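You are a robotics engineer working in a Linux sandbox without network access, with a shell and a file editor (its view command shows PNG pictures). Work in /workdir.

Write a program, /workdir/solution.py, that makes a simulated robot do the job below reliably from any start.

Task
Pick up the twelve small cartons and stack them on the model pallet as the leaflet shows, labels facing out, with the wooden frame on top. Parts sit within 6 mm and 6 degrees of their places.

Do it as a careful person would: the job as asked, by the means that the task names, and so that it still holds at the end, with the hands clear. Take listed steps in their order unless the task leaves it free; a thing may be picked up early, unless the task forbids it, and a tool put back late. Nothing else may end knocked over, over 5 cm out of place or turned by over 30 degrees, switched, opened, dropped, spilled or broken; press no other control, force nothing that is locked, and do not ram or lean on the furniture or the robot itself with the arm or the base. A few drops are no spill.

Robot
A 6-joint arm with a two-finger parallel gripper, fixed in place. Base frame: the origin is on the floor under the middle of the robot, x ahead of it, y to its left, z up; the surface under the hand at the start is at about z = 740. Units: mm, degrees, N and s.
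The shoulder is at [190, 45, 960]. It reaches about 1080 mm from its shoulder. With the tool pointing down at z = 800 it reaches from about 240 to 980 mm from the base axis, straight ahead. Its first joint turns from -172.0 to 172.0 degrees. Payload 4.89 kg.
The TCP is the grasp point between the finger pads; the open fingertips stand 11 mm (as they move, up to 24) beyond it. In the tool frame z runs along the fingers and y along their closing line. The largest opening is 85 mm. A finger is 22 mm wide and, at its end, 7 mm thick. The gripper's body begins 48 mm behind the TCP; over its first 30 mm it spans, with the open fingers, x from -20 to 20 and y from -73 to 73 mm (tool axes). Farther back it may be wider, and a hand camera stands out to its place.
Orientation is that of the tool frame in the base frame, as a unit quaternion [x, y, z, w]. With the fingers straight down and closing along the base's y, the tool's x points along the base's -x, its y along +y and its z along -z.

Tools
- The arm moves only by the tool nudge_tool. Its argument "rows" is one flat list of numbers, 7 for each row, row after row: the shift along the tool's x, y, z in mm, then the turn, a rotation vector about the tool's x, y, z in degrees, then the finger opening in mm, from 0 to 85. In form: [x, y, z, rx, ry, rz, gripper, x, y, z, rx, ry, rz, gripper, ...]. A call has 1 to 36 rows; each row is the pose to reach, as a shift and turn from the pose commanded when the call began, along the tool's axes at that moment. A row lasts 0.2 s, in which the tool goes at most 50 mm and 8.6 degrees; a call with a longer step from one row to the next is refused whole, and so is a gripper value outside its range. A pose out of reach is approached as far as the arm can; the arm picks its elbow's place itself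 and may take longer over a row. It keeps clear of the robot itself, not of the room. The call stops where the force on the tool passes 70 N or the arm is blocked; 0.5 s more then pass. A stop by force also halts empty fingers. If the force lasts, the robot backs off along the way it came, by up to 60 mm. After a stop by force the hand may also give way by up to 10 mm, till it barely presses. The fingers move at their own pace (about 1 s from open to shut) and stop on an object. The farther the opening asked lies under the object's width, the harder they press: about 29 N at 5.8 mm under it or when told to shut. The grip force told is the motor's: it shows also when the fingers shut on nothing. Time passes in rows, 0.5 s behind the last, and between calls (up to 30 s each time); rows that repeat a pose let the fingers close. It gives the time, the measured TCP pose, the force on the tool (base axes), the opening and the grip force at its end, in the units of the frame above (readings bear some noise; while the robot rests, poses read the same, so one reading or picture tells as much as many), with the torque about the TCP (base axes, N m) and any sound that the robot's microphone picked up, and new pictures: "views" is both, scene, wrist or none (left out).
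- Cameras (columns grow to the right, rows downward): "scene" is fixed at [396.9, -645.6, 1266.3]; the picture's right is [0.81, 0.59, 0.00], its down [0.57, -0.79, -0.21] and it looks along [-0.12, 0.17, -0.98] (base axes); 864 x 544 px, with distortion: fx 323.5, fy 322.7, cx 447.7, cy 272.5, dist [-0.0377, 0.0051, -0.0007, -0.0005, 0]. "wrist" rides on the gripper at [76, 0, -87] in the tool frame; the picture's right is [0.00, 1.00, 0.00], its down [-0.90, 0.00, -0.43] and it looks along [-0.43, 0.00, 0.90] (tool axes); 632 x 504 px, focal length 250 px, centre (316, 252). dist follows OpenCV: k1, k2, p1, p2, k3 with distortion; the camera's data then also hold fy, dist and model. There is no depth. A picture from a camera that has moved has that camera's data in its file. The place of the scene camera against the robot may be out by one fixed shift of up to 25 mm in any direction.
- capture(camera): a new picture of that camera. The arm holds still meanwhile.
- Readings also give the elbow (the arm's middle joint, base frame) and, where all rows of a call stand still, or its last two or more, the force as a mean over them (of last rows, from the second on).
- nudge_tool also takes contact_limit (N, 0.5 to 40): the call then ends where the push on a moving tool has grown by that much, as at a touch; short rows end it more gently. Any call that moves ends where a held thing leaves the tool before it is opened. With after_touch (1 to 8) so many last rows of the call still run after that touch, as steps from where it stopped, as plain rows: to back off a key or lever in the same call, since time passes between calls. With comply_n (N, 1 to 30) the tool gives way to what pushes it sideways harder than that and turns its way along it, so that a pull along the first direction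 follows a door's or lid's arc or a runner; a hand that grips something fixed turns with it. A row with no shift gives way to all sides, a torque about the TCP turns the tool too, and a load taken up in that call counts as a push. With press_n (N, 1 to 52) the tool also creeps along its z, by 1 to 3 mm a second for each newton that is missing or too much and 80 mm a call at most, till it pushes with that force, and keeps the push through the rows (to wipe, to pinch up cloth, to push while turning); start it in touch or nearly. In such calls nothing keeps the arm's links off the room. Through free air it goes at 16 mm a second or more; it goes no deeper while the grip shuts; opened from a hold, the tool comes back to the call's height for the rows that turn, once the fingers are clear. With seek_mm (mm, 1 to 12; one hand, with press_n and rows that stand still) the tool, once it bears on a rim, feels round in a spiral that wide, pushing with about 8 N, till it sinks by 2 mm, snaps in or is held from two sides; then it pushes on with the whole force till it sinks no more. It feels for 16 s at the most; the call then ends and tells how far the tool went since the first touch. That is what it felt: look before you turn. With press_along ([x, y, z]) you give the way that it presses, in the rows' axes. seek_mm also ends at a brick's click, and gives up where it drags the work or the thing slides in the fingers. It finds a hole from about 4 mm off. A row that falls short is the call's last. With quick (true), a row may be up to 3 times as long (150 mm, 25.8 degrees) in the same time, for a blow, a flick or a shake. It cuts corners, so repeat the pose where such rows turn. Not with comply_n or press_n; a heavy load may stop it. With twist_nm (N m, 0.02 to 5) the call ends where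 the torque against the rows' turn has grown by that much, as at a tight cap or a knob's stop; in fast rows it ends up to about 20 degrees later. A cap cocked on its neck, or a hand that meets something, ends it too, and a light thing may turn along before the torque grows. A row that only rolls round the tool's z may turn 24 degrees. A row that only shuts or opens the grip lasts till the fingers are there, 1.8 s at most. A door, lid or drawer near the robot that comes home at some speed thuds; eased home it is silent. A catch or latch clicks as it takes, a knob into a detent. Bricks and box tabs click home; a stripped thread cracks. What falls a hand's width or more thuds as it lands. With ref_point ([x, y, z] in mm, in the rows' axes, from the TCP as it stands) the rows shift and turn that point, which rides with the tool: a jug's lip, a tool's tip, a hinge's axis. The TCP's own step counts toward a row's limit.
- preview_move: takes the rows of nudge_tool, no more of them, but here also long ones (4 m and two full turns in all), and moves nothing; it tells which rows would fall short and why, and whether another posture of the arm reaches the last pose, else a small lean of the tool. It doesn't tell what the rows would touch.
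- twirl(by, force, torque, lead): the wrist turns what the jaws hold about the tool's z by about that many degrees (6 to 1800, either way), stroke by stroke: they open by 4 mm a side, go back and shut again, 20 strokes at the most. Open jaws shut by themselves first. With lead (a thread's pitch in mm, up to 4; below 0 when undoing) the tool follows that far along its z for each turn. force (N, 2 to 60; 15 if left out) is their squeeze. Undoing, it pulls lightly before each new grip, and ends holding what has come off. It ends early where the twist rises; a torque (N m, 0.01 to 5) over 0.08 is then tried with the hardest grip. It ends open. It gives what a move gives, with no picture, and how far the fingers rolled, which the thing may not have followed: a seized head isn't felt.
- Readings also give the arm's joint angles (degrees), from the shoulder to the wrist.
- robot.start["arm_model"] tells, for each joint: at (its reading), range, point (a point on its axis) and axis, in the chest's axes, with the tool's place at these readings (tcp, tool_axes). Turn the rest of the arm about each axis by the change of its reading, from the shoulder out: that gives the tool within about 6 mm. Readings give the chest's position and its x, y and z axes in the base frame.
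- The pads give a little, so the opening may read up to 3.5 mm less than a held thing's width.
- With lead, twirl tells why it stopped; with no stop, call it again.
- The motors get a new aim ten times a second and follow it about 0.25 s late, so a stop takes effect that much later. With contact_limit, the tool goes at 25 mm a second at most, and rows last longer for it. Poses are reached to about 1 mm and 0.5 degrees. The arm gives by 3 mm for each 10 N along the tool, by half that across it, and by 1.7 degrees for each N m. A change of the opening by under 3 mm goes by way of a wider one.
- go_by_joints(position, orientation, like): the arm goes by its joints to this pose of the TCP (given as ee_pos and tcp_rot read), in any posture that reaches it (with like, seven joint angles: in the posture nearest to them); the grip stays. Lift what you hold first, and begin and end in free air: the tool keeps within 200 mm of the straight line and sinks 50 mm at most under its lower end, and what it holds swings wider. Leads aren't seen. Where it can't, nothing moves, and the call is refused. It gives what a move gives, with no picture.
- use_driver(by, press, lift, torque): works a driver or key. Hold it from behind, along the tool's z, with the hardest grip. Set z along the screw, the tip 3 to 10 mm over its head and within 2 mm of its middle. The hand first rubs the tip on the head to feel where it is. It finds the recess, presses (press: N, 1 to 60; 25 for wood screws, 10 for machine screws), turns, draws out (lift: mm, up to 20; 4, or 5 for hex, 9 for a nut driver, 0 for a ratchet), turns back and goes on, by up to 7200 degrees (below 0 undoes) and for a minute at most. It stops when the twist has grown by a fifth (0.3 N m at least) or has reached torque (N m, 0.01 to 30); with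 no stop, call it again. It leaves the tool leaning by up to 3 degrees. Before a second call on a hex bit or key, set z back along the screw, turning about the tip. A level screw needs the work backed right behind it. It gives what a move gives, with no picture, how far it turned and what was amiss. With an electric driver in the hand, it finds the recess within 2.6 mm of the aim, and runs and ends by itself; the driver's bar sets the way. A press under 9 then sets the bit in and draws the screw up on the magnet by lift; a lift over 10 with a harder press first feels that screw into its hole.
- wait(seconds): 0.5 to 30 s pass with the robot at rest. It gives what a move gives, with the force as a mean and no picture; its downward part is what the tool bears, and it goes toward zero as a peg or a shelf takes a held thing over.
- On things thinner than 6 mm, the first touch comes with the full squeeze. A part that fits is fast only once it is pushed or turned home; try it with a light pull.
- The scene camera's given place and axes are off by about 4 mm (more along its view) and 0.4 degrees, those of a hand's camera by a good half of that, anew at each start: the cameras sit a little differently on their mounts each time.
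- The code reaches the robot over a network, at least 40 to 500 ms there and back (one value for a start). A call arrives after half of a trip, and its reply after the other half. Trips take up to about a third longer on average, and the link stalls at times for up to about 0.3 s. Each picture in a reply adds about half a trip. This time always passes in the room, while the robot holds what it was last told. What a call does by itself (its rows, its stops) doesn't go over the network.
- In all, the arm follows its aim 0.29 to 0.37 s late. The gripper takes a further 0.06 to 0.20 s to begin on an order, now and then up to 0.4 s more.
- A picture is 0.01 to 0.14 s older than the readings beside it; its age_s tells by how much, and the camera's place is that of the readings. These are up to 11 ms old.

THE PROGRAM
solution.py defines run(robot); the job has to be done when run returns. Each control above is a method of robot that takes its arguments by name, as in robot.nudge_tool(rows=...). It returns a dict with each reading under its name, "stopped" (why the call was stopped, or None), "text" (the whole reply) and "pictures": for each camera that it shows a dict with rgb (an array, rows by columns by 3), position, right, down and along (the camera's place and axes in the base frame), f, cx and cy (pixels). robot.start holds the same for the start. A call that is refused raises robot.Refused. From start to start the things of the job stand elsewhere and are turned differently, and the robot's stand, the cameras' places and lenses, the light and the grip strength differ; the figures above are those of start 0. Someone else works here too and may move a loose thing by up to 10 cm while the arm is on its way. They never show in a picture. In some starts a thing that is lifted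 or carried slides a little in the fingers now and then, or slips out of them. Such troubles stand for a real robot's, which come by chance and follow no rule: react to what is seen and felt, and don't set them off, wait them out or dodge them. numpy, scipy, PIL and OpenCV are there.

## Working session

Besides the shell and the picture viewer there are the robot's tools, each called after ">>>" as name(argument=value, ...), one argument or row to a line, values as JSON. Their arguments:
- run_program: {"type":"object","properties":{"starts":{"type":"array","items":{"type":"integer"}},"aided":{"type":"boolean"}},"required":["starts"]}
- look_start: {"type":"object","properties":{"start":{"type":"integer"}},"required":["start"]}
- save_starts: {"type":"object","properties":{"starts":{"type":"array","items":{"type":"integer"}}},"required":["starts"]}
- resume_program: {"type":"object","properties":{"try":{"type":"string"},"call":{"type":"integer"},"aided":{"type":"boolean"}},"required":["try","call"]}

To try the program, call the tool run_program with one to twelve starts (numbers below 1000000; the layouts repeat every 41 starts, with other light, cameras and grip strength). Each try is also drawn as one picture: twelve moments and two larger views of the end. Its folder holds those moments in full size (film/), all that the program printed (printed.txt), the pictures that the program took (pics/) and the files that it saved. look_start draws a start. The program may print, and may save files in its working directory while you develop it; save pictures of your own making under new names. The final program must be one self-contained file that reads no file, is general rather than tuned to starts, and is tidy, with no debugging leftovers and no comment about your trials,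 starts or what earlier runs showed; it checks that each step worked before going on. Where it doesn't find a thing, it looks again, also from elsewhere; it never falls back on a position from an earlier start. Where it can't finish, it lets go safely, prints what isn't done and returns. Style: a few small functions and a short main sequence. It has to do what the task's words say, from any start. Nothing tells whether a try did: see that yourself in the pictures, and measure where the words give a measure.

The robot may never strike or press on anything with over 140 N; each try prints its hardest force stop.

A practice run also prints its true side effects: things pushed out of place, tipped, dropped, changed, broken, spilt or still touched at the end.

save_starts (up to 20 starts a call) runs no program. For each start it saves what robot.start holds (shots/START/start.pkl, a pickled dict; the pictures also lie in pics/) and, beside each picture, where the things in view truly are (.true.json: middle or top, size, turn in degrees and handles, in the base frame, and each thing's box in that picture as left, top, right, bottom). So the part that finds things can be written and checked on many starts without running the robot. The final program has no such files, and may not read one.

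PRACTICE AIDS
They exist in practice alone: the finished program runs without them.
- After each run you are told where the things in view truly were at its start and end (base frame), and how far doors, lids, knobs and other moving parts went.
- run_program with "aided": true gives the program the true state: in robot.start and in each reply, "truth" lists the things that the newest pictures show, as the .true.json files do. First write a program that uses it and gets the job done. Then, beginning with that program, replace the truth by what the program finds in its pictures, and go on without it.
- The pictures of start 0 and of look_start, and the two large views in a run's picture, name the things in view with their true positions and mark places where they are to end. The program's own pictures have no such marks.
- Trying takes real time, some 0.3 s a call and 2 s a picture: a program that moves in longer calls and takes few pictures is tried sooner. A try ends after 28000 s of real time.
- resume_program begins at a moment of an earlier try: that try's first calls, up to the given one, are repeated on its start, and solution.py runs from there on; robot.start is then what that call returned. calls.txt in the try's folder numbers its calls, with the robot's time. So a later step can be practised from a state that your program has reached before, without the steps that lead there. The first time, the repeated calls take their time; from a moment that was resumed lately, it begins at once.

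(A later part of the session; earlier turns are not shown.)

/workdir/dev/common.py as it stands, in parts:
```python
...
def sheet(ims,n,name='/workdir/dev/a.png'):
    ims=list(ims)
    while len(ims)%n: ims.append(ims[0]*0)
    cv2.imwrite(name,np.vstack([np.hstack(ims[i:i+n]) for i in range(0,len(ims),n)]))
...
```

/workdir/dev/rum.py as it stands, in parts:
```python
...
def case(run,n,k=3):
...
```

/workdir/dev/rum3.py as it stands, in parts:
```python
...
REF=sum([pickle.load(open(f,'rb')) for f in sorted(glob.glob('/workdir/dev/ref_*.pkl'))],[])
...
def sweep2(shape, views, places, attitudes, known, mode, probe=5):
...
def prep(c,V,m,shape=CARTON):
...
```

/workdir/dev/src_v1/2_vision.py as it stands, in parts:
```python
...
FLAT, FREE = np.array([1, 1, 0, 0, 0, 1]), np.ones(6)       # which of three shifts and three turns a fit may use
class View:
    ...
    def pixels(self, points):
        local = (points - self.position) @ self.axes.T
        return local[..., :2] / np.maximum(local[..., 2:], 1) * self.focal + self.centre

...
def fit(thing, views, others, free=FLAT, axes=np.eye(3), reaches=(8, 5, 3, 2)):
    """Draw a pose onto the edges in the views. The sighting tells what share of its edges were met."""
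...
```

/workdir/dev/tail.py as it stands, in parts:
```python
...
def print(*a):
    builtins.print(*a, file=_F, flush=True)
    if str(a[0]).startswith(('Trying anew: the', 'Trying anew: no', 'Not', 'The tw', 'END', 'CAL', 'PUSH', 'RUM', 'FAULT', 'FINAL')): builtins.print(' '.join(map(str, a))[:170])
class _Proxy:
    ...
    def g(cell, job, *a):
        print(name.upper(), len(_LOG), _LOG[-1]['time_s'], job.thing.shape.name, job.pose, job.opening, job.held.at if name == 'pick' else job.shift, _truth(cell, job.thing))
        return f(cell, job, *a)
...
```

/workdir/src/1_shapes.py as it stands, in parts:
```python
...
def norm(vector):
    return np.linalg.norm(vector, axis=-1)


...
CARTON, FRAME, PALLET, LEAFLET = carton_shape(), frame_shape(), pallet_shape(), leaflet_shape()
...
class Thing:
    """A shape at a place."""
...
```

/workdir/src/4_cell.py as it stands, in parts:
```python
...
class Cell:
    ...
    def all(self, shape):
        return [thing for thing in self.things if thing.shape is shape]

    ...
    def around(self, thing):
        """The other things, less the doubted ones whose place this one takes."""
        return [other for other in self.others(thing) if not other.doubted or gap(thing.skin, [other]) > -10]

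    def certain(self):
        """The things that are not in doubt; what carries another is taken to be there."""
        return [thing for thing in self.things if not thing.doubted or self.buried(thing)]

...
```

```bash
cd /workdir; cat src/5_*.py src/6_*.py
```

```text
# ---------------------------------------------------------------- planning

HOVER = 75                               # the height over a grip from which the hand looks
Grip = namedtuple("Grip", "thing pose opening width held")
Push = namedtuple("Push", "thing pose opening shift")


def layers(pallet):
    """The leaflet's load: three pinwheels of four cartons, the middle one mirrored, and the frame."""
    load = [[Thing(CARTON, turn @ [26.3 * side, -51.3, 21 + 42 * level], turn) for turn in headings(360, 90)[::side]]
            for level, side in enumerate((-1, 1, -1))]
    load.append([Thing(FRAME, Z * (3 * 42 + 8), np.eye(3))])
    return [[place.riding_on(pallet) for place in layer] for layer in load]


def sits(thing, place):
    distance, angle = offset(thing, place)
    return thing.shape is place.shape and distance < 3.3 and angle < 3.5


def upright(thing):
    return thing.axes[2, 2] > 0.98


def pending(cell):
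    """The open places of the lowest unfinished layer, and the things that are not yet part of the load."""
    pallet, = cell.all(PALLET)
    loose = sorted(cell.all(CARTON) + cell.all(FRAME), key=lambda thing: norm((thing.at - pallet.at)[:2]))
    for layer in layers(pallet):
        places = [place for place in layer if not any(sits(thing, place) for thing in loose)]
        loose = [thing for thing in loose if not any(sits(thing, place) for place in layer)]
        if places:
            return places, loose
    return [], loose


def vacant(cell, thing, places):
    return [place for place in places if place.shape is thing.shape and gap(place.skin, cell.others(thing)) > -4]


def spots(cell, thing, on_end=False):
    """Free places on the table for a thing, the nearest first."""
    z = cell.table + thing.shape.half[0 if on_end else 2]
    homes = sorted(cell.homes, key=lambda home: norm(home - thing.at))
    places = [Thing(thing.shape, np.array([*home[:2], z]), axes)
              for axes in headings(360, 45, spin(Y * 90 * on_end)) for home in homes]
    places += [place.moved(0, place.axes[:, 1] * 180) for place in places if on_end]
    return [place for place in places if gap(place.skin, cell.others(thing)) > 25]


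def holds(shape):
    """Where the pads may take a thing: the point, their closing line, the width, and how far the TCP stays back."""
    if shape is FRAME:
        return [(turn @ [along, -64, 0], turn @ Y, 24, 20) for along in (0, -25, 25) for turn in headings(360, 90)]
    return [(along * X, line, width, 13) for line, width in ((Y, 50), (Z, 42)) for along in (0, -10, 10, -20, 20, -30, 30)]


def grips(cell, thing):
    """The ways to take a thing for which there is room: upright and wide open first."""
    pitches = (0, 15, -15) if upright(thing) else (0, 22, -22, 45, -45)
    for pitch, (spare, margin), (point, line, width, back) in product(pitches, ((18, 6), (9, 2.5)), holds(thing.shape)):
        line = thing.axes @ line
        if abs(line[2]) > 0.72:
            continue
        level = Rotation.align_vectors([line * [1, 1, 0]], [line])[0]
        squared = thing.moved(0, level.as_rotvec(degrees=True))
        poses = [aimed(thing.world(point) - back * tool_axes([0, 0, 0, yaw, pitch])[:, 2], yaw, pitch)
                 for yaw in bearing(line) + np.array([-90, 90])]
        for pose in sorted(poses, key=lambda pose: abs(pose[3] - cell.arm.pose[3])):
            if fresh(cell, pose) and cell.clearance(pose, width + spare, besides=thing) > margin:
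                yield Grip(thing, pose, width + spare, width, squared.seen_from(hand_at(pose)))


def fresh(cell, pose):
    """Whether the hand can look down on a pose, and nothing has gone wrong there yet."""
    return in_reach(shifted(pose, HOVER * Z)) and all(norm(pose - failure) > 15 for failure in cell.failures)


def setting(cell, held, width, place, margin, besides=None):
    """The tool pose that sets the held thing on a place, if there is one with room to open."""
    for turn in headings(360, 90) if held.shape is FRAME else [np.eye(3)]:
        axes = turn @ place.axes @ held.axes.T
        if abs(axes[2, 1]) < 0.2 and axes[2, 2] < -0.6:
            pose = tool_pose(place.at, axes)
            pose = shifted(pose, -tool_axes(pose) @ held.at)
            if in_reach(shifted(pose, HOVER * Z)) and cell.clearance(pose, width + 12, besides=besides) > margin:
                return pose
    return None


def grip_for(cell, thing, places):
    """A grip in which the thing can be lifted and set on one of the places."""
    places = vacant(cell, thing, places)
    if places and not cell.buried(thing):
        for grip, place in ((grip, place) for grip in grips(cell, thing) for place in places):
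            if setting(cell, grip.held, grip.width, place, 3, thing) is not None:
                return grip
    return None


def push_for(cell, thing, places):
    """A way to draw a thing over the table, with the fingertips on its top, to where it can be taken."""
    others = cell.others(thing)
    ways = [(home - thing.at) * [1, 1, 0] for home in cell.homes + [cell.all(PALLET)[0].at]]
    ways.sort(key=lambda way: way @ (thing.at - SHOULDER) / (norm(way) + 1))
    for length, way in product((50, 90, 130, 170, 210), ways):
        if norm(way) < length:
            continue
        shift = way / norm(way) * length
        early = thing.moved(shift * (1 - 25 / length))
        floor = min(10, gap(thing.skin, others) - 2)
        if any(gap(thing.moved(shift * share).skin, others) < floor for share in np.linspace(0, 1, 9)):
            continue
        if not grip_for(cell.supposing(thing, early), early, places):
            continue
        for pose in touches(cell, thing, shift):
            if fresh(cell, pose) and all(cell.clearance(shifted(pose, shift * share), 0, besides=thing) > 8
                                         for share in np.linspace(0, 1, 5)):
                return Push(thing, pose, 85, shift)
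    return None


def touches(cell, thing, shift):
    """Poses in which the shut fingertips rest on a thing's top, behind its middle; the most upright first."""
    outward = (thing.at - SHOULDER) * [1, 1, 0]
    point = thing.at - 6 * shift / norm(shift)
    if thing.shape is FRAME:
        point = min((thing.world(hold[0]) for hold in holds(FRAME)[:4]), key=lambda bar: norm(bar - SHOULDER))
    top = np.array([*point[:2], thing.skin[:, 2].max()])
    for turn, pitch in [(turn, 0) for turn in (0, 45, -45, 90, -90, 135, -135)] + [(0, -p) for p in (20, 30, 40, 50)]:
        yaw = bearing(-outward) + turn
        yield aimed(top - tool_axes([0, 0, 0, yaw, pitch]) @ [11 * bool(pitch), 0, fingertip(0)], yaw, pitch)


def choose(cell, first=None):
    """The next grip or push. Things near the pallet go first, before the load stands in their way."""
    places, loose = pending(cell)
    loose.sort(key=lambda thing: thing is not first)
    for thing in loose:
        job = grip_for(cell, thing, places)
        if not (upright(thing) and thing.at[2] < cell.standing(thing.shape) + 8):
            job = job or grip_for(cell, thing, spots(cell, thing))
            if thing.shape is CARTON and not upright(thing) and abs(thing.axes[2, 0]) < 0.7:
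                job = job or grip_for(cell, thing, spots(cell, thing, on_end=True))
        if job:
            return job
    pushes = (push_for(cell, thing, places) for thing in loose if thing.shape is places[0].shape)
    return next(filter(None, pushes), None)

# ---------------------------------------------------------------- working

def approach(cell, job):
    """Hover over the job and look. Gives the job as it now shows, or None where things have changed."""
    cell.arm.opening = job.opening
    cell.visit(shifted(job.pose, HOVER * Z))
    again = choose(cell, first=job.thing) if job.thing in cell.certain() else None
    return again if again and again.thing is job.thing and norm(again.pose - job.pose) < 45 else None


def pick(cell, grip):
    arm = cell.arm
    arm.opening = grip.opening
    arm.move(shifted(grip.pose, 50 * Z))
    if arm.move(grip.pose, step=5, contact_limit=8):
        if arm.pose[2] > grip.pose[2] + 4:
            raise Setback("the fingers met something on their way down")
        arm.move(shifted(arm.pose, 3 * Z))
    cell.things.remove(grip.thing)
    if abs(arm.grip(grip.width - 10) + 1 - grip.width) > 4:
        raise Setback(f"the fingers did not close on the {grip.thing.shape.name}")
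    cell.held = grip.held.riding_on(hand_at(grip.pose)).seen_from(arm.hand)
    cell.held.at[1] = grip.held.at[1]
    arm.rise(HOVER)


def put(cell, place, width):
    """Try to set the held thing down there: come down a little outside it, close in, and feel for the rest."""
    arm, pallet = cell.arm, cell.all(PALLET)[0]
    outward = pallet.axes @ (4 * np.sign(place.seen_from(pallet).at.round()) * [1, 1, 0])
    cell.visit(shifted(setting(cell, cell.held, width, place, 0), outward + 62 * Z))
    pose = setting(cell, cell.held, width, place, -3)
    if pose is None:
        return False
    touched = arm.move(shifted(pose, outward + 55 * Z), shifted(pose, outward + 9 * Z), step=5, contact_limit=3)
    touched = touched or arm.move(shifted(pose, 6 * Z), shifted(pose, -9 * Z), step=1.5, contact_limit=2)
    if not touched or arm.pose[2] > pose[2] + 5:
        arm.rise(62)
        return False
    arm.grip(width + 12)
    cell.held = None
    cell.things.append(replace(place, grain=np.inf))
    arm.rise(80)
    cell.look()
    return True


def put_down(cell, width):
    """Set the held thing on the load, or failing that on the table."""
    thing = cell.held.riding_on(cell.arm.hand)
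    for places in (vacant(cell, thing, pending(cell)[0]) * 3, spots(cell, thing), spots(cell, thing, on_end=True)):
        places = (place for place in places if setting(cell, cell.held, width, place, 0) is not None)
        if any(put(cell, place, width) for place in islice(places, 3)):
            return
    raise Setback("no place is free")


def push(cell, job):
    arm = cell.arm
    arm.grip(0)
    arm.move(shifted(job.pose, 25 * Z))
    if not arm.move(shifted(job.pose, -8 * Z), step=3, contact_limit=3) or arm.pose[2] > job.pose[2] + 8:
        raise Setback(f"the fingertips missed the {job.thing.shape.name}")
    cell.things.remove(job.thing)
    cell.clues.append(job.thing.at + job.shift)
    arm.move(shifted(arm.pose, job.shift), step=6.5, press_n=5, press_along=list(-arm.hand.axes[2]))
    arm.rise(HOVER)
    arm.grip(85)
    cell.look()


def let_go(cell):
    """Set down by touch whatever is still held, and bring the hand clear."""
    arm = cell.arm
    with suppress(Setback):
        if cell.held and arm.grip(arm.opening) > arm.opening + 4:
            arm.move(np.array([*arm.pose[:2], cell.table + 20, *arm.pose[3:]]), step=5, contact_limit=3)
    cell.held = None
    with suppress(Setback):
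        arm.grip(arm.reading["opening"] + 12)
        arm.rise(HOVER)


def do(cell, plan):
    """Carry out one grip or push; after a setback the hand ends empty and clear."""
    try:
        job = approach(cell, plan)
        if isinstance(job, Grip):
            pick(cell, job)
            put_down(cell, job.width)
        elif job:
            push(cell, job)
        else:
            cell.failures.append(plan.pose)
    except (Setback, cell.arm.robot.Refused) as setback:
        print(f"Trying anew: {setback}")
        if not cell.held:
            cell.failures.append(plan.pose)
        let_go(cell)
        cell.clues += list(np.linspace(plan.thing.at, cell.arm.hand.at, 4))


def take_stock(cell):
    """Follow up the clues. A doubted part of the load counts as there unless it has turned up elsewhere."""
    if cell.clues and cell.missing():
        search(cell)
    certain, missing, loose = cell.certain(), cell.missing(), pending(cell)[1]
    cell.things = [replace(thing, doubted=False) for thing in cell.things
                   if thing in certain or (thing.shape in missing and thing not in loose)]
    cell.clues = []


def stack(cell):
    """Work until the load is whole. Where no way on shows, look for all loose things afresh."""
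    fresh_looks = 2
    for _ in range(60):
        take_stock(cell)
        places, loose = pending(cell)
        if not places:
            return
        job = choose(cell)
        if job:
            do(cell, job)
        elif fresh_looks:
            fresh_looks -= 1
            cell.things = [thing for thing in cell.things if thing not in loose]
            cell.clues, cell.failures = cell.homes + [thing.at for thing in loose], []
        else:
            raise Setback("nothing that is left can be found and taken")
    raise Setback("too many tries")


def undone(cell):
    """What of the load is not in its place, in words."""
    places = [place for pallet in cell.all(PALLET) for layer in layers(pallet) for place in layer]
    done = [place.shape for place in places if any(sits(thing, place) for thing in cell.things)]
    return f"{WANTED[CARTON] - done.count(CARTON)} cartons" + ("" if FRAME in done else " and the frame")


def run(robot):
    cell = Cell(robot)
    try:
        survey(cell)
        measure_pallet(cell)
        stack(cell)
        cell.arm.rise(100)
        print("The twelve cartons and the frame are stacked.")
    except (Setback, robot.Refused) as setback:
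        let_go(cell)
        print(f"Not stacked: {undone(cell)}, because {setback}.")
```

```bash
cd /workdir/dev; cat rum3.py; echo -----; cat rum.py; echo -----; cat rum2.py; echo ----; cat lib.py; echo ----; cat ed.py log.sh calls.py; ls; ls ..
```

```text
from rum import *
import glob
REF=sum([pickle.load(open(f,'rb')) for f in sorted(glob.glob('/workdir/dev/ref_*.pkl'))],[])
REF.sort(key=lambda r:r[:2])
def sweep2(shape, views, places, attitudes, known, mode, probe=5):
    edges = shape.edges[::2]
    scores = np.zeros((len(attitudes), len(places)))
    for view in views:
        inside = view.holds(places)
        if 'o' in mode: inside &= view.first_hit(places, known + view.hand) > 1
        if not inside.any(): continue
        middles = np.float32((places[inside] - view.position) @ view.axes.T)
        for score, axes in zip(scores, attitudes):
            sides = []
            M = (view.axes @ axes).T
            for step in (-probe, probe):
                arms = np.float32((edges.point + step * edges.out) @ M)
                depth = np.maximum(middles[:, 2:] + arms[:, 2], 1)
                sides.append(view.read(*[(middles[:, i:i + 1] + arms[:, i]) / depth * float(view.focal[i]) + float(view.centre[i]) for i in (0, 1)], edges.channel))
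            fall=np.clip((sides[0] - sides[1]) / np.float32(edges.contrast), -1, 1)
            if 'v' in mode:
                s=-middles/norm(middles)[:,None]
                a,b=s@np.float32(edges.face@M).T,s@np.float32(edges.other_face@M).T
                fall=(fall-(.3 if 'p' in mode else 0))*np.where(edges.other_face.any(1),a*b<0,a>.3)
            score[inside] += fall.sum(1)
    best, attitude = scores.max(0), scores.argmax(0)
    while best.max() > 0:
        i = best.argmax()
        yield Thing(shape, places[i], attitudes[attitude[i]]),best[i]
        best[norm(places - places[i]) < 25] = 0
def prep(c,V,m,shape=CARTON):
    heights = np.arange(c.standing(shape), c.top() + 50, 10)
    places = np.vstack([places_around(m, 170, z, 9) for z in heights])
    room = np.minimum(gaps(places, c.certain()), places[:, 2] - c.table)
    places = places[(room > shape.half[2] - 8) & (room < 58)]
    for view in V: places = places[view.warm(places) | ~view.holds(places) | (view.first_hit(places, view.hand) < 1)]
    sides = [np.eye(3)] + [spin(turn) for turn in (90 * X, -90 * X, 180 * X, 90 * Y, -90 * Y)]
    leans = [spin(turn) for turn in (0 * X, 22 * X, -22 * X, 22 * Y, -22 * Y)]
    return places,[axes @ lean @ side for axes in attitudes(shape, 15) for lean in leans for side in sides]
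def good(g,at,R): return norm(g.at-at)<17 and abs(g.axes[:,0]@R[:,0])>.92
if __name__=='__main__':
  for run,n,refs in REF[int(sys.argv[1])::2]:
    c,D,V,m,U=case(run,n);P,A=prep(c,V,m);o=[]
    for mode in sys.argv[2:]:
        t0=time.time();G=list(islice(sweep2(CARTON,V,P,A,c.certain(),mode),30))
        o.append(mode+':'+','.join(str(next((i for i,(g,s) in enumerate(G) if good(g,*r)),'-')) for x,r in refs if r))
    print(run[9:],n,len(P),'%.0fs'%(time.time()-t0),*o,flush=True)
-----
import sys; sys.path.insert(0,'/workdir/dev')
from lib import *
from functools import lru_cache
class R: pass
@lru_cache(2)
def ld(run): return load(run),rawlog(run)
def case(run,n,k=3):
    L,raw=ld(run);D=[d for d in L if d['n']<=n][-k:];r=R();r.start=D[-1];c=Cell(r);st=D[-1]['state']
    c.things=state(D[-1]);c.table=st['table'];c.mount=st['mount'];c.homes=st['homes']
    V=[mkview(d).adjust(c.mount) for d in D]
    for t in c.all(CARTON)+c.all(FRAME): c.follow(t,V[-1])
    K=np.array([t.at for t in c.certain()]);U={}
    for d in D:
        for x in d['truth']:
            if x['name'] in('small carton','top frame') and norm(K-x['centre']).min()>7: U[tuple(x['centre'])]=x
    return c,D,V,np.array([*D[0]['ee_pos'][:2],780.]),list(U.values())
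def crops(run,n,w=70,k=3):
    c,D,V,m,U=case(run,n);x=min(U,key=lambda x:norm(x['centre']-m));out=[]
    print(run,n,m,[(u['centre'],u['tilt']) for u in U])
    for d,v in zip(D,V):
        u=v.pixels(np.array(x['centre'],float));out.append(cv2.resize(cv2.getRectSubPix(d['pictures']['wrist']['rgb'][:,:,::-1].copy(),(2*w,2*w),tuple(map(float,u))),(240,240),interpolation=cv2.INTER_CUBIC))
    return out
CASES=[('014_start10',220),('014_start10',300),('014_start10',467),('014_start12',275),('014_start12',383),('014_start12',198),('014_start7',172),('014_start7',179),('014_start5',195),('014_start11',183)]
if __name__=='__main__': sheet(sum([crops(*c) for c in CASES],[]),6)
-----
from rum import *
import glob,re
def cases(pat):
    out=[]
    for f in sorted(glob.glob(f'/workdir/runs/{pat}*/debug.txt')):
        for m in re.finditer(r'RUMMAGE (\d+) 3',open(f).read()): out.append((f.split('/')[-2],int(m[1])))
    return list(dict.fromkeys(out))
def reference(c,V,x):
    at=np.array(x['centre'],float)-2*Z
    lies=[a@spin(X*l)@s for a in headings(360,10) for l in(0,) for s in [spin(X*x['tilt'])@spin(Z*k) for k in range(0,360,15)]]
    S=[fit(Thing(CARTON,at,a),V,c.around(Thing(CARTON,at,a)),FREE,reaches=()) for a in lies]
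    S.sort(key=lambda s:-s.support if s.shown else 1e9)
    S=[fit(s.thing,V,c.around(s.thing),FREE,reaches=(6,4,3,2)) for s in S[:25]]
    S=[s for s in S if s.shown and norm(s.thing.at-at)<7 and abs(np.degrees(np.arccos(np.clip(s.thing.axes[2,2],-1,1)))-x['tilt'])<10]
    return max(S,key=lambda s:s.support) if S else None
if __name__=='__main__':
    out=[];seen={}
    for run,n in cases(sys.argv[2])[int(sys.argv[1])::2]:
        c,D,V,m,U=case(run,n)
        U=[x for x in U if x['name']=='small carton' and norm((x['centre']-m)[:2])<170 and (x['tilt']>5 or x['centre'][2]>770)]
        if not U or len(U)>2: continue
        key=(run,tuple(U[0]['centre']),tuple((m[:2]/40).round()))
        if key in seen: continue
        seen[key]=1
        refs=[reference(c,V,x) for x in U]
        print(run,n,[(x['centre'],x['tilt'],r and 'm%.2f s%.2f u%.0f'%r[1:]) for x,r in zip(U,refs)],flush=True)
        out.append((run,n,[(x,r and (r.thing.at,r.thing.axes)) for x,r in zip(U,refs)]))
    pickle.dump(out,open(f'/workdir/dev/ref_{sys.argv[2]}_{sys.argv[1]}.pkl','wb'))
----
import sys,time,glob; sys.path.insert(0,'/workdir/dev')
from common import *
exec(''.join(open(f).read() for f in sorted(glob.glob('/workdir/src/[1-6]_*.py'))))
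np.set_printoptions(precision=2,suppress=True,linewidth=160)
def mkview(d,cam='wrist'):
    h=Thing(hand_shape(round(d['opening'])),np.array(d['ee_pos']),Rotation.from_quat(d['tcp_rot']).as_matrix())
    return View(d['pictures'][cam],h)
def tr(t):
    c=np.array(t['centre'],float);R=turn(t['yaw'])
    if t['name']=='small carton': return Thing(CARTON,c,R)
    if t['name']=='top frame': return Thing(FRAME,c,R)
    if t['name']=='model pallet': return Thing(PALLET,c+[0,0,12],R)
    return Thing(LEAFLET,c+R@[0,-96.5,-133],R@spin(X*60))
def draw(img,view,things,others=(),k=2):
    im=cv2.resize(img[:,:,::-1],None,fx=k,fy=k,interpolation=cv2.INTER_CUBIC)
    for t in things:
        e,_=shown_edges(view,t,[o for o in list(things)+list(others) if o is not t])
        for p,c in zip(view.pixels(t.world(e.point)),e.channel): cv2.circle(im,(int((p[0]+.5)*k),int((p[1]+.5)*k)),1 if k>1 else 0,[(0,255,0),(255,0,0),(0,0,255)][int(c)],-1)
    return im
SH={s.name:s for s in(CARTON,FRAME,PALLET,LEAFLET)}
def state(d): return [Thing(SH[n],*a) for n,*a in d['state']['things']]
def rawlog(run): return pickle.load(open(f'/workdir/runs/{run}/log.pkl','rb'))
def load(run):
    L=rawlog(run);F=sorted(glob.glob(f'/workdir/runs/{run}/pics/*_wrist.png'))[1:];out=[]
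    for i,d in enumerate(L):
        d['n']=i+1
        if d.get('cams'):
            f=F.pop(0);d['pictures']={'wrist':dict(d['cams']['wrist'],rgb=cv2.imread(f)[:,:,::-1].copy(),file=f)};out.append(d)
    return out
def show(d,things=None,k=2,free=None):
    """fit the state's things (or the held one) in this view; draw met edges small, unmet ones big"""
    st=d['state'];v=mkview(d).adjust(st['mount']);h=v.hand[0];T=state(d)
    im=cv2.resize(d['pictures']['wrist']['rgb'][:,:,::-1],None,fx=k,fy=k,interpolation=cv2.INTER_CUBIC)
    if st['held']: 
        H=Thing(SH[st['held'][0]],*st['held'][1:]).riding_on(h);S=[(fit(H,[v],T,np.array([1,1,1,H.shape is FRAME,1,0]),h.axes),T)]
    else: S=[(fit(t,[v],[o for o in T if o is not t]),[o for o in T if o is not t]) for t in T if v.grain(t.at)<3 and t.shape is not PALLET]
    for s,O in S:
        if s.shown<.5: continue
        e,_=shown_edges(v,s.thing,O);f=find_edges(v,s.thing,e,0);m=misfit(v,s.thing,e,f);met=f[2]*(abs(m)<1.1)
        print(d['n'],s.thing.shape.name,s.thing.at,'m%.2f s%.2f g%.1f'%(s.match,s.shown,s.thing.grain),['%d:%.2f'%((e.channel==c).sum(),met[e.channel==c].mean()) for c in range(3) if (e.channel==c).any()])
        for p,c,q in zip(v.pixels(s.thing.world(e.point)),e.channel,met): cv2.circle(im,(int((p[0]+.5)*k),int((p[1]+.5)*k)),1 if q>.5 else 3,[(0,255,0),(255,0,0),(0,0,255)][int(c)],-1 if q>.5 else 1)
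    return im
def shows(run,ns,crop=np.s_[:800,200:1064],cols=3,k=2):
    L={d['n']:d for d in load(run)};sheet([show(L[n],k=k)[crop] for n in ns],min(cols,len(ns)))
----
def sub(p,a,b,new):
    s=open(p).read();i=s.index(a);j=s.index(b,i) if b else len(s);open(p,'w').write(s[:i]+new+s[j:])
def rep(p,a,new):
    s=open(p).read();assert s.count(a)==1,(a,s.count(a));open(p,'w').write(s.replace(a,new))
#!/bin/bash
# log.sh run from-pattern lines
awk "/$2/{f=1} f" /workdir/runs/$1/debug.txt | sed 's/the commanded pose is now the measured one//; s/the held thing left the tool;//; s/  */ /g; s/array//; s/carton/c/g' | grep -v "^Trying anew: \(fault\|stopped\)" | cut -c1-170 | head -${3:-40}
import sys,pickle,numpy as np
np.set_printoptions(precision=1,suppress=True,linewidth=200)
L=pickle.load(open(f'/workdir/runs/{sys.argv[1]}/log.pkl','rb'))
for r in sys.argv[2:]:
  a,b=map(int,r.split('-'))
  for i in range(a,b+1):
    d=L[i-1];A=d['args'];rows=np.array(A.get('rows',[])).reshape(-1,7)
    print(i,d['time_s'],d['tag'],np.array(d['ee_pos']),d['opening'],np.array(d['force']),len(rows),rows[-1] if len(rows) else '',{k:v for k,v in A.items() if k!='rows'},(d.get('stopped') or '')[:60] if len(rows) else '')
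a.png
a_011_start4.png
aided.py
b.png
build.sh
calls.py
common.py
ed.py
lib.py
log.sh
m_scene_0.jpg
m_scene_12.jpg
m_scene_24.jpg
m_scene_36.jpg
m_wrist_0.jpg
m_wrist_12.jpg
m_wrist_24.jpg
m_wrist_36.jpg
mont.py
o1.pkl
o1.txt
o2.pkl
o2.txt
prof.py
ref_014_0.pkl
ref_014_1.pkl
rum.py
rum2.py
rum3.py
slips.py
src_v1
t1.py
t2.py
t3.py
t4.py
t5.py
t6.py
t7.py
t8.py
t9.py
tail.py
dev
pics
runs
shots
solution.py
src
start0
```

```bash
cd /workdir/dev; cat slips.py; python slips.py 012; python slips.py 013; python slips.py 014; ls ../runs
```

```text
import sys,pickle,glob,numpy as np
np.set_printoptions(precision=0,suppress=True,linewidth=200)
for f in sorted(sum([glob.glob(f'/workdir/runs/{r}*/log.pkl') for r in sys.argv[1:]],[])):
    L=pickle.load(open(f,'rb'));pal=None
    for i,d in enumerate(L):
        if 'left the tool' in (d.get('stopped') or '') and 'rows' in d['args']:
            j=max(k for k in range(i) if L[k]['tag'].endswith('pick/grip'));p=np.array(L[j]['ee_pos'])
            pal=[t[1] for t in d['state']['things'] if t[0]=='pallet'][0];known=np.array([t[1] for t in d['state']['things']])
            land=[]
            for e in L[i:i+14]:
                if e.get('cams'): land+=[x for x in e.get('truth',[]) if x['name'] in('small carton','top frame') and np.linalg.norm(known-x['centre'],axis=1).min()>7]
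                if land: break
            print(f.split('/')[-2],i+1,'dt %.1f'%(d['time_s']-L[j]['time_s']),'pick',(p-pal)[:2],'stop',np.array(d['ee_pos'])-pal,[(str(np.array(x['centre'])-pal),'from pick %.0f'%np.linalg.norm((x['centre']-p)[:2]),x['tilt']) for x in land[:3]])
012_start0 43 dt 2.2 pick [-123. -148.] stop [-124. -147.   82.] [('[-123. -144.   -4.]', 'from pick 3', 0)]
012_start0 127 dt 2.3 pick [ 42. 335.] stop [ 42. 334.  78.] [('[ 40. 335.  -4.]', 'from pick 2', 0)]
012_start0 170 dt 2.1 pick [-315. -216.] stop [-315. -217.   83.] [('[-311. -216.   -4.]', 'from pick 4', 0)]
012_start0 210 dt 4.2 pick [-235. -314.] stop [-131. -197.  181.] [('[-219. -295.   -4.]', 'from pick 25', 0)]
012_start0 239 dt 5.1 pick [-132. -442.] stop [ -16. -172.  147.] [('[ -70. -251.   -4.]', 'from pick 200', 0)]
012_start4 140 dt 2.3 pick [-111. -271.] stop [-111. -270.   80.] [('[ -97. -298.   -4.]', 'from pick 30', 0)]
013_start18 146 dt 4.2 pick [-281. -194.] stop [-104.  -53.  159.] [('[-185. -121.   -4.]', 'from pick 120', 0)]
013_start18 223 dt 2.3 pick [336. 240.] stop [336. 240.  77.] [('[301. 285. -17.]', 'from pick 57', 0)]
013_start19 43 dt 2.4 pick [-162.   61.] stop [-163.   61.   81.] [('[-163.   63.   -3.]', 'from pick 2', 0)]
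013_start2 113 dt 3.8 pick [168. 260.] stop [105. 191. 141.] [('[167. 259.  -4.]', 'from pick 1', 0)]
013_start23 28 dt 4.7 pick [154. -61.] stop [ 38. -37.  89.] [('[ 89. -74.   3.]', 'from pick 66', 18)]
013_start23 155 dt 3.2 pick [-267.  -43.] stop [-267.  -43.   81.] [('[-277.  -47.   -4.]', 'from pick 11', 0)]
013_start3 112 dt 4.3 pick [-241.  -15.] stop [-150.  -27.  141.] [('[-226.  -33.   -4.]', 'from pick 23', 0)]
013_start3 142 dt 7.7 pick [-196. -235.] stop [ -96. -121.  132.] [('[ -97. -115.   -2.]', 'from pick 156', 2)]
013_start3 184 dt 6.3 pick [-307. -227.] stop [-128.  -50.  183.] [('[-180.  -96.   -4.]', 'from pick 183', 0)]
013_start31 406 dt 15.5 pick [57. 17.] stop [202. 102.  70.] [('[ 54. -19.  64.]', 'from pick 36', 0), ('[-18.  55.  22.]', 'from pick 84', 0), ('[167. 124.  -5.]', 'from pick 154', 0)]
013_start31 456 dt 13.3 pick [-76.   7.] stop [ 84.  -6. 167.] [('[ 61. -17.  64.]', 'from pick 140', 0), ('[-17.  55.  22.]', 'from pick 76', 0), ('[ 60.  18. 106.]', 'from pick 137', 0)]
013_start32 165 dt 2.6 pick [-403. -146.] stop [-402. -148.   79.] [('[-397. -146.   -4.]', 'from pick 6', 0)]
013_start6 150 dt 4.5 pick [166. 407.] stop [  7. 108. 163.] [('[ 92. 270.  -4.]', 'from pick 155', 0)]
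013_start6 179 dt 5.7 pick [-418. -212.] stop [-10. -16. 184.] [('[-164.  -94.   -4.]', 'from pick 279', 0)]
013_start8 145 dt 6.0 pick [-262. -243.] stop [-119.  -64.  185.] [('[-162. -116.   -4.]', 'from pick 162', 0)]
013_start8 200 dt 2.5 pick [400. 293.] stop [401. 294.  77.] [('[350. 303. -17.]', 'from pick 51', 0)]
014_start10 64 dt 5.7 pick [160. 105.] stop [ 82.  11. 103.] [('[46.  8. 23.]', 'from pick 150', 0), ('[145.  42.  -2.]', 'from pick 65', 4)]
014_start11 51 dt 2.3 pick [197.  84.] stop [195.  86.  83.] [('[195.  86.  -4.]', 'from pick 3', 0)]
014_start11 114 dt 4.2 pick [-236.  -43.] stop [ 58. -21. 130.] [('[-53. -28.  65.]', 'from pick 183', 0)]
014_start12 245 dt 5.3 pick [-256. -257.] stop [-21.  52. 184.] [('[-131.  -88.   -2.]', 'from pick 210', 2)]
014_start5 74 dt 2.7 pick [-119. -167.] stop [-119. -167.   82.] [('[-108. -153.   -4.]', 'from pick 17', 0)]
014_start7 30 dt 3.2 pick [  91. -145.] stop [  92. -148.   81.] [('[  93. -146.   -4.]', 'from pick 3', 0)]
014_start7 61 dt 2.9 pick [158. 100.] stop [156. 102.  85.] [('[153.  98.  -4.]', 'from pick 5', 0)]
002_start1
004_start37
005_start26
006_start3
007_start0
008_start0
009_start31
009_start4
009_start8
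010_start31
010_start4
010_start8
011_start0
011_start4
012_start0
012_start4
013_start18
013_start19
013_start2
013_start23
013_start28
013_start3
013_start31
013_start32
013_start33
013_start6
013_start8
013_start9
014_start1
014_start10
014_start11
014_start12
014_start5
014_start7
```

```bash
cd /workdir; dev/log.sh 014_start11 'look 11[0-9]' 75
```

```text
 look 119 LOST ?[ 479.3 -481.9 785.6] 
RUMMAGE 124 3 11s (([ 483.4, -490.7, 827.7]), [-0.01, -0.0, 1.0], 'err [ 1.4 0.3 -2.3] 0.3 tilt 0/0')
PICK 126 274.8 c [ 483.2 -491.1 840.7 237.1 0. ] 68 [ 0. 0. 13.] err [ 1.2 -0.1 -2.3] 0.1 tilt 0/0
 held 132 [-0.6 -0.6 0.4] 0.7 err [ 0.8 0.3 -2.7] -1.0 tilt 1/1
 put 137 True seen off [-0.6 0.1 0. ] 0.4 grain 0.8 place err [ 1.7 0.4 -2.4] -0.0 tilt 0/0
PICK 139 296.6 c [ 671.9 -237.1 771.6 235.8 0. ] 68 [ 0. 0. 13.] err [ 0.9 -0.1 -2.4] -0.2 tilt 0/0
 held 146 [1.1 0.2 0.7] 1.0 err [ 0.3 0. -2.7] 0.3 tilt 0/1
 put 151 True seen off [-0.7 -0.1 0. ] 0.1 grain 0.8 place err [ 2. 0.8 -2.4] -0.0 tilt 0/0
PICK 153 323.8 c [ 576.6 -204.4 771.6 78.8 0. ] 68 [20. 0. 13.] err [ 1.5 0.2 -2.4] -0.2 tilt 0/0
 held 159 [-20.6 0. 39.8] 39.1 err [-2.4 2.3 -1.4] 0.4 tilt 68/39
 look 164 LOST ?[ 479.3 -445.4 827.6] ?[ 552.6 -408.1 827.6] 
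 put 164 True seen off [0. 0. 0.] 0.0 grain inf place err [ 1.6 -0.1 15.6] -0.0 tilt 42/0
 look 166 MOVED [ 598.1 -491.4 827.6][ 9. -10.9 0. ]
RUMMAGE 171 3 11s (([ 421.2, -533.8, 762.6]), [-0.02, 1.0, -0.06], 'err [ 1.2 1.2 -2.4] -0.3 tilt 90/93')
RUMMAGE 171 3 13s
 look 174 LOST back[ 486.6 -445.4 827.6] 
 look 176 LOST ?[ 486.6 -445.4 827.6] 
RUMMAGE 183 3 22s
 look 186 LOST back[ 486.6 -445.4 827.6] 
 look 188 LOST ?[ 486.6 -445.4 827.6] 
RUMMAGE 195 3 15s
 look 198 LOST back[ 486.6 -445.4 827.6] 
 look 200 LOST ?[ 486.6 -445.4 827.6] 
RUMMAGE 207 3 11s
 look 210 LOST back[ 486.6 -445.4 827.6] 
 look 212 LOST ?[ 486.6 -445.4 827.6] 
RUMMAGE 219 3 12s
 look 222 LOST back[ 486.6 -445.4 827.6] 
 look 224 LOST ?[ 486.6 -445.4 827.6] 
RUMMAGE 231 3 12s
 look 234 LOST back[ 486.6 -445.4 827.6] 
 look 236 LOST ?[ 486.6 -445.4 827.6] 
RUMMAGE 243 3 13s
 look 246 LOST back[ 486.6 -445.4 827.6] 
 look 248 LOST ?[ 486.6 -445.4 827.6] 
RUMMAGE 255 3 16s
 look 258 LOST back[ 486.6 -445.4 827.6] 
 look 260 LOST ?[ 486.6 -445.4 827.6] 
RUMMAGE 267 3 15s
 look 270 LOST back[ 486.6 -445.4 827.6] 
 look 272 LOST ?[ 486.6 -445.4 827.6] 
RUMMAGE 279 3 14s
 look 284 LOST ?[ 420.9 -534. 762.6] 
 look 286 LOST back[ 420.9 -534. 762.6] 
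 look 310 LOST ?[ 479.3 -481.9 785.6] ?[ 518.3 -407.3 785.6] 
PICK 310 854.6 c [ 599.2 -492.1 840.6 218. 0. ] 68 [ 0. 0. 13.] err [ 1.2 -0.1 -2.4] 0.0 tilt 0/0
 held 316 [-0. -0.8 0.2] 1.1 err [ 1.6 -0. -3. ] -0.1 tilt 0/1
 put 319 False
 held 322 [1.9 1.2 0.4] 0.0 err [ 0.4 0.3 -2.9] -0.1 tilt 1/1
 look 327 LOST ?[ 590.1 -446. 785.6] 
 put 327 True seen off [-0.3 0.5 0. ] 0.2 grain 0.8 place err [ 1. -0.2 -2.4] -0.0 tilt 0/0
RUMMAGE 334 3 11s (([ 605.5, -463.5, 785.9]), [0.0, 0.01, 1.0], 'err [ 0.5 0.5 -2.1] -0.1 tilt 0/0')
RUMMAGE 334 3 10s
 look 341 LOST ?[ 420.9 -534. 762.6] 
RUMMAGE 341 3 13s
 look 344 LOST back[ 420.9 -534. 762.6] 
 look 346 LOST ?[ 420.9 -534. 762.6] 
 look 348 LOST back[ 420.9 -534. 762.6] 
PICK 372 1046.7 c [ 458.4 -465.9 840.6 224.8 0. ] 68 [-30. -0. 13.] err [ 0.7 0.3 -2.4] -0.2 tilt 0/0
 held 379 [ 0.8 -0.2 1.7] 0.1 err [ 0.2 -0.1 -3.9] 0.2 tilt 0/0
 look 384 LOST ?[ 518.3 -407.3 785.6] 
 put 384 True seen off [ 1.7 -0.2 0. ] 0.6 grain 0.9 place err [-1.1 0.1 -2.4] 0.0 tilt 0/0
 look 386 LOST ?[ 479.3 -481.9 785.6] 
RUMMAGE 391 3 15s (([ 487.6, -456.6, 786.7]), [0.01, 0.05, 1.0], 'err [ 1.6 -0.6 -1.3] -0.2 tilt 0/3')
RUMMAGE 391 3 12s
 look 396 LOST ?[ 420.9 -534. 762.6] 
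 look 398 LOST back[ 420.9 -534. 762.6] 
 look 404 LOST ?[ 420.9 -534. 762.6] 
 look 406 LOST back[ 420.9 -534. 762.6] 
PICK 422 1213.0 c [ 487.7 -456.9 799.7 218.9 0. ] 68 [ 0. 0. 13.] err [ 1.7 -0.9 -1.3] -0.2 tilt 0/3
 held 429 [ 1.1 -0.8 2. ] 1.8 err [ 1.3 0.2 -2.9] 0.2 tilt 0/2
 put 434 True seen off [-0.1 -1.2 0. ] 0.0 grain 0.8 place err [ 1. 1.4 -2.4] -0.0 tilt 0/0
PICK 436 1251.5 c [ 474.6 -278.1 771.6 -0.6 0. ] 68 [ 0. 0. 13.] err [ 0.6 -0.1 -2.4] -0.6 tilt 0/0
Trying anew: the hand met something on its way
 look 448 LOST ?[ 605.6 -464.6 785.9] 
```

```bash
cd /workdir/dev; cat > rum4.py <<'E'
from rum3 import *
want=[('10',227),('12',198),('12',333),('12',404),('12',488),('7',179),('7',172),('10',307),('7',313),('12',275),('11',124)]
ims=[]
for run,n,refs in REF:
    if (run[9:],n) not in want: continue
    c,D,V,m,U=case(run,n);P,A=prep(c,V,m)
    G=list(islice(sweep2(CARTON,V,P,A,c.certain(),'v'),8))
    for x,r in refs:
        if not r: continue
        t=Thing(CARTON,*r);s=fit(t,V,c.around(t),FREE,reaches=(3,2))
        own=list(islice(sweep2(CARTON,V,r[0][None],[r[1]],c.certain(),'v'),1))
        near=P[norm(P-r[0])<12]
        gr=list(islice(sweep2(CARTON,V,near,A,c.certain(),'v'),1)) if len(near) else []
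        print(run[9:],n,r[0]-c.all(PALLET)[0].at,'tilt',x['tilt'],'up',r[1][2],'m%.2f s%.2f u%.0f'%s[1:],'near %.0f'%norm(P-r[0]).min(),'own',[round(a[1]) for a in own],'grid',[round(a[1]) for a in gr],'top',[round(g[1]) for g in G],flush=True)
        for d,v in zip(D,V):
            u=v.pixels(r[0]);ims.append(cv2.resize(cv2.getRectSubPix(d['pictures']['wrist']['rgb'][:,:,::-1].copy(),(150,150),tuple(map(float,u))),(200,200),interpolation=cv2.INTER_CUBIC))
sheet(ims,9)
E
python rum4.py
```

```text
10 227 [-104.98  -78.21   24.8 ] tilt 103 up [ 0.47  0.87 -0.16] m0.73 s1.00 u52 near 5 own [42] grid [40] top [53, 48, 48, 47, 45, 44, 44, 42]
10 307 [-103.65  -77.83   22.97] tilt 103 up [ 0.5   0.82 -0.28] m1.00 s0.96 u52 near 4 own [22] grid [40] top [55, 53, 50, 50, 49, 48, 48, 47]
11 124 [-51.49 -27.78  63.06] tilt 0 up [-0.01 -0.    1.  ] m0.99 s1.00 u231 near 2 own [123] grid [121] top [121, 71, 63, 55, 55, 53, 52, 47]
11 124 [-54.85 -20.05  21.14] tilt 0 up [0.02 0.02 1.  ] m0.16 s0.94 u-244 near 5 own [25] grid [39] top [121, 71, 63, 55, 55, 53, 52, 47]
12 198 [  5.87 165.96  -0.72] tilt 90 up [-0.01 -1.   -0.03] m0.92 s0.99 u159 near 13 own [86] grid [] top [68, 59, 54, 51, 47, 47, 45, 45]
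12 275 [64.35 87.82 11.1 ] tilt 103 up [ 0.21  0.95 -0.22] m0.96 s0.65 u20 near 6 own [8] grid [37] top [62, 54, 50, 47, 47, 46, 46, 45]
12 333 [63.62 85.97  1.23] tilt 103 up [ 0.55  0.83 -0.1 ] m0.00 s0.00 u0 near 6 own [] grid [24] top [47, 47, 46, 46, 46, 43, 41, 41]
12 404 [  5.94 170.29  -0.99] tilt 90 up [-0.02 -1.    0.03] m0.97 s0.95 u183 near 18 own [92] grid [] top [77, 68, 62, 61, 57, 50, 50, 49]
12 488 [81.92 80.13  3.5 ] tilt 115 up [ 0.02 -0.9  -0.43] m0.94 s0.99 u127 near 13 own [53] grid [] top [58, 55, 52, 52, 46, 44, 44, 43]
7 172 [ -85.4  -108.57    1.13] tilt 91 up [-0.04 -1.   -0.03] m0.99 s0.97 u159 near 19 own [66] grid [] top [58, 53, 48, 48, 48, 47, 46, 45]
7 179 [ -85.57 -108.1     0.27] tilt 91 up [-0.03 -1.   -0.06] m0.95 s0.88 u150 near 12 own [74] grid [25] top [68, 53, 51, 50, 50, 50, 48, 47]
7 313 [ -86.01 -110.82    0.01] tilt 91 up [-0.03 -1.   -0.  ] m0.94 s0.93 u130 near 19 own [60] grid [] top [82, 60, 56, 52, 52, 51, 50, 49]
7 313 [-101.42  -57.89   25.92] tilt 37 up [ 0.48 -0.37  0.8 ] m0.92 s0.98 u246 near 4 own [119] grid [75] top [82, 60, 56, 52, 52, 51, 50, 49]
```

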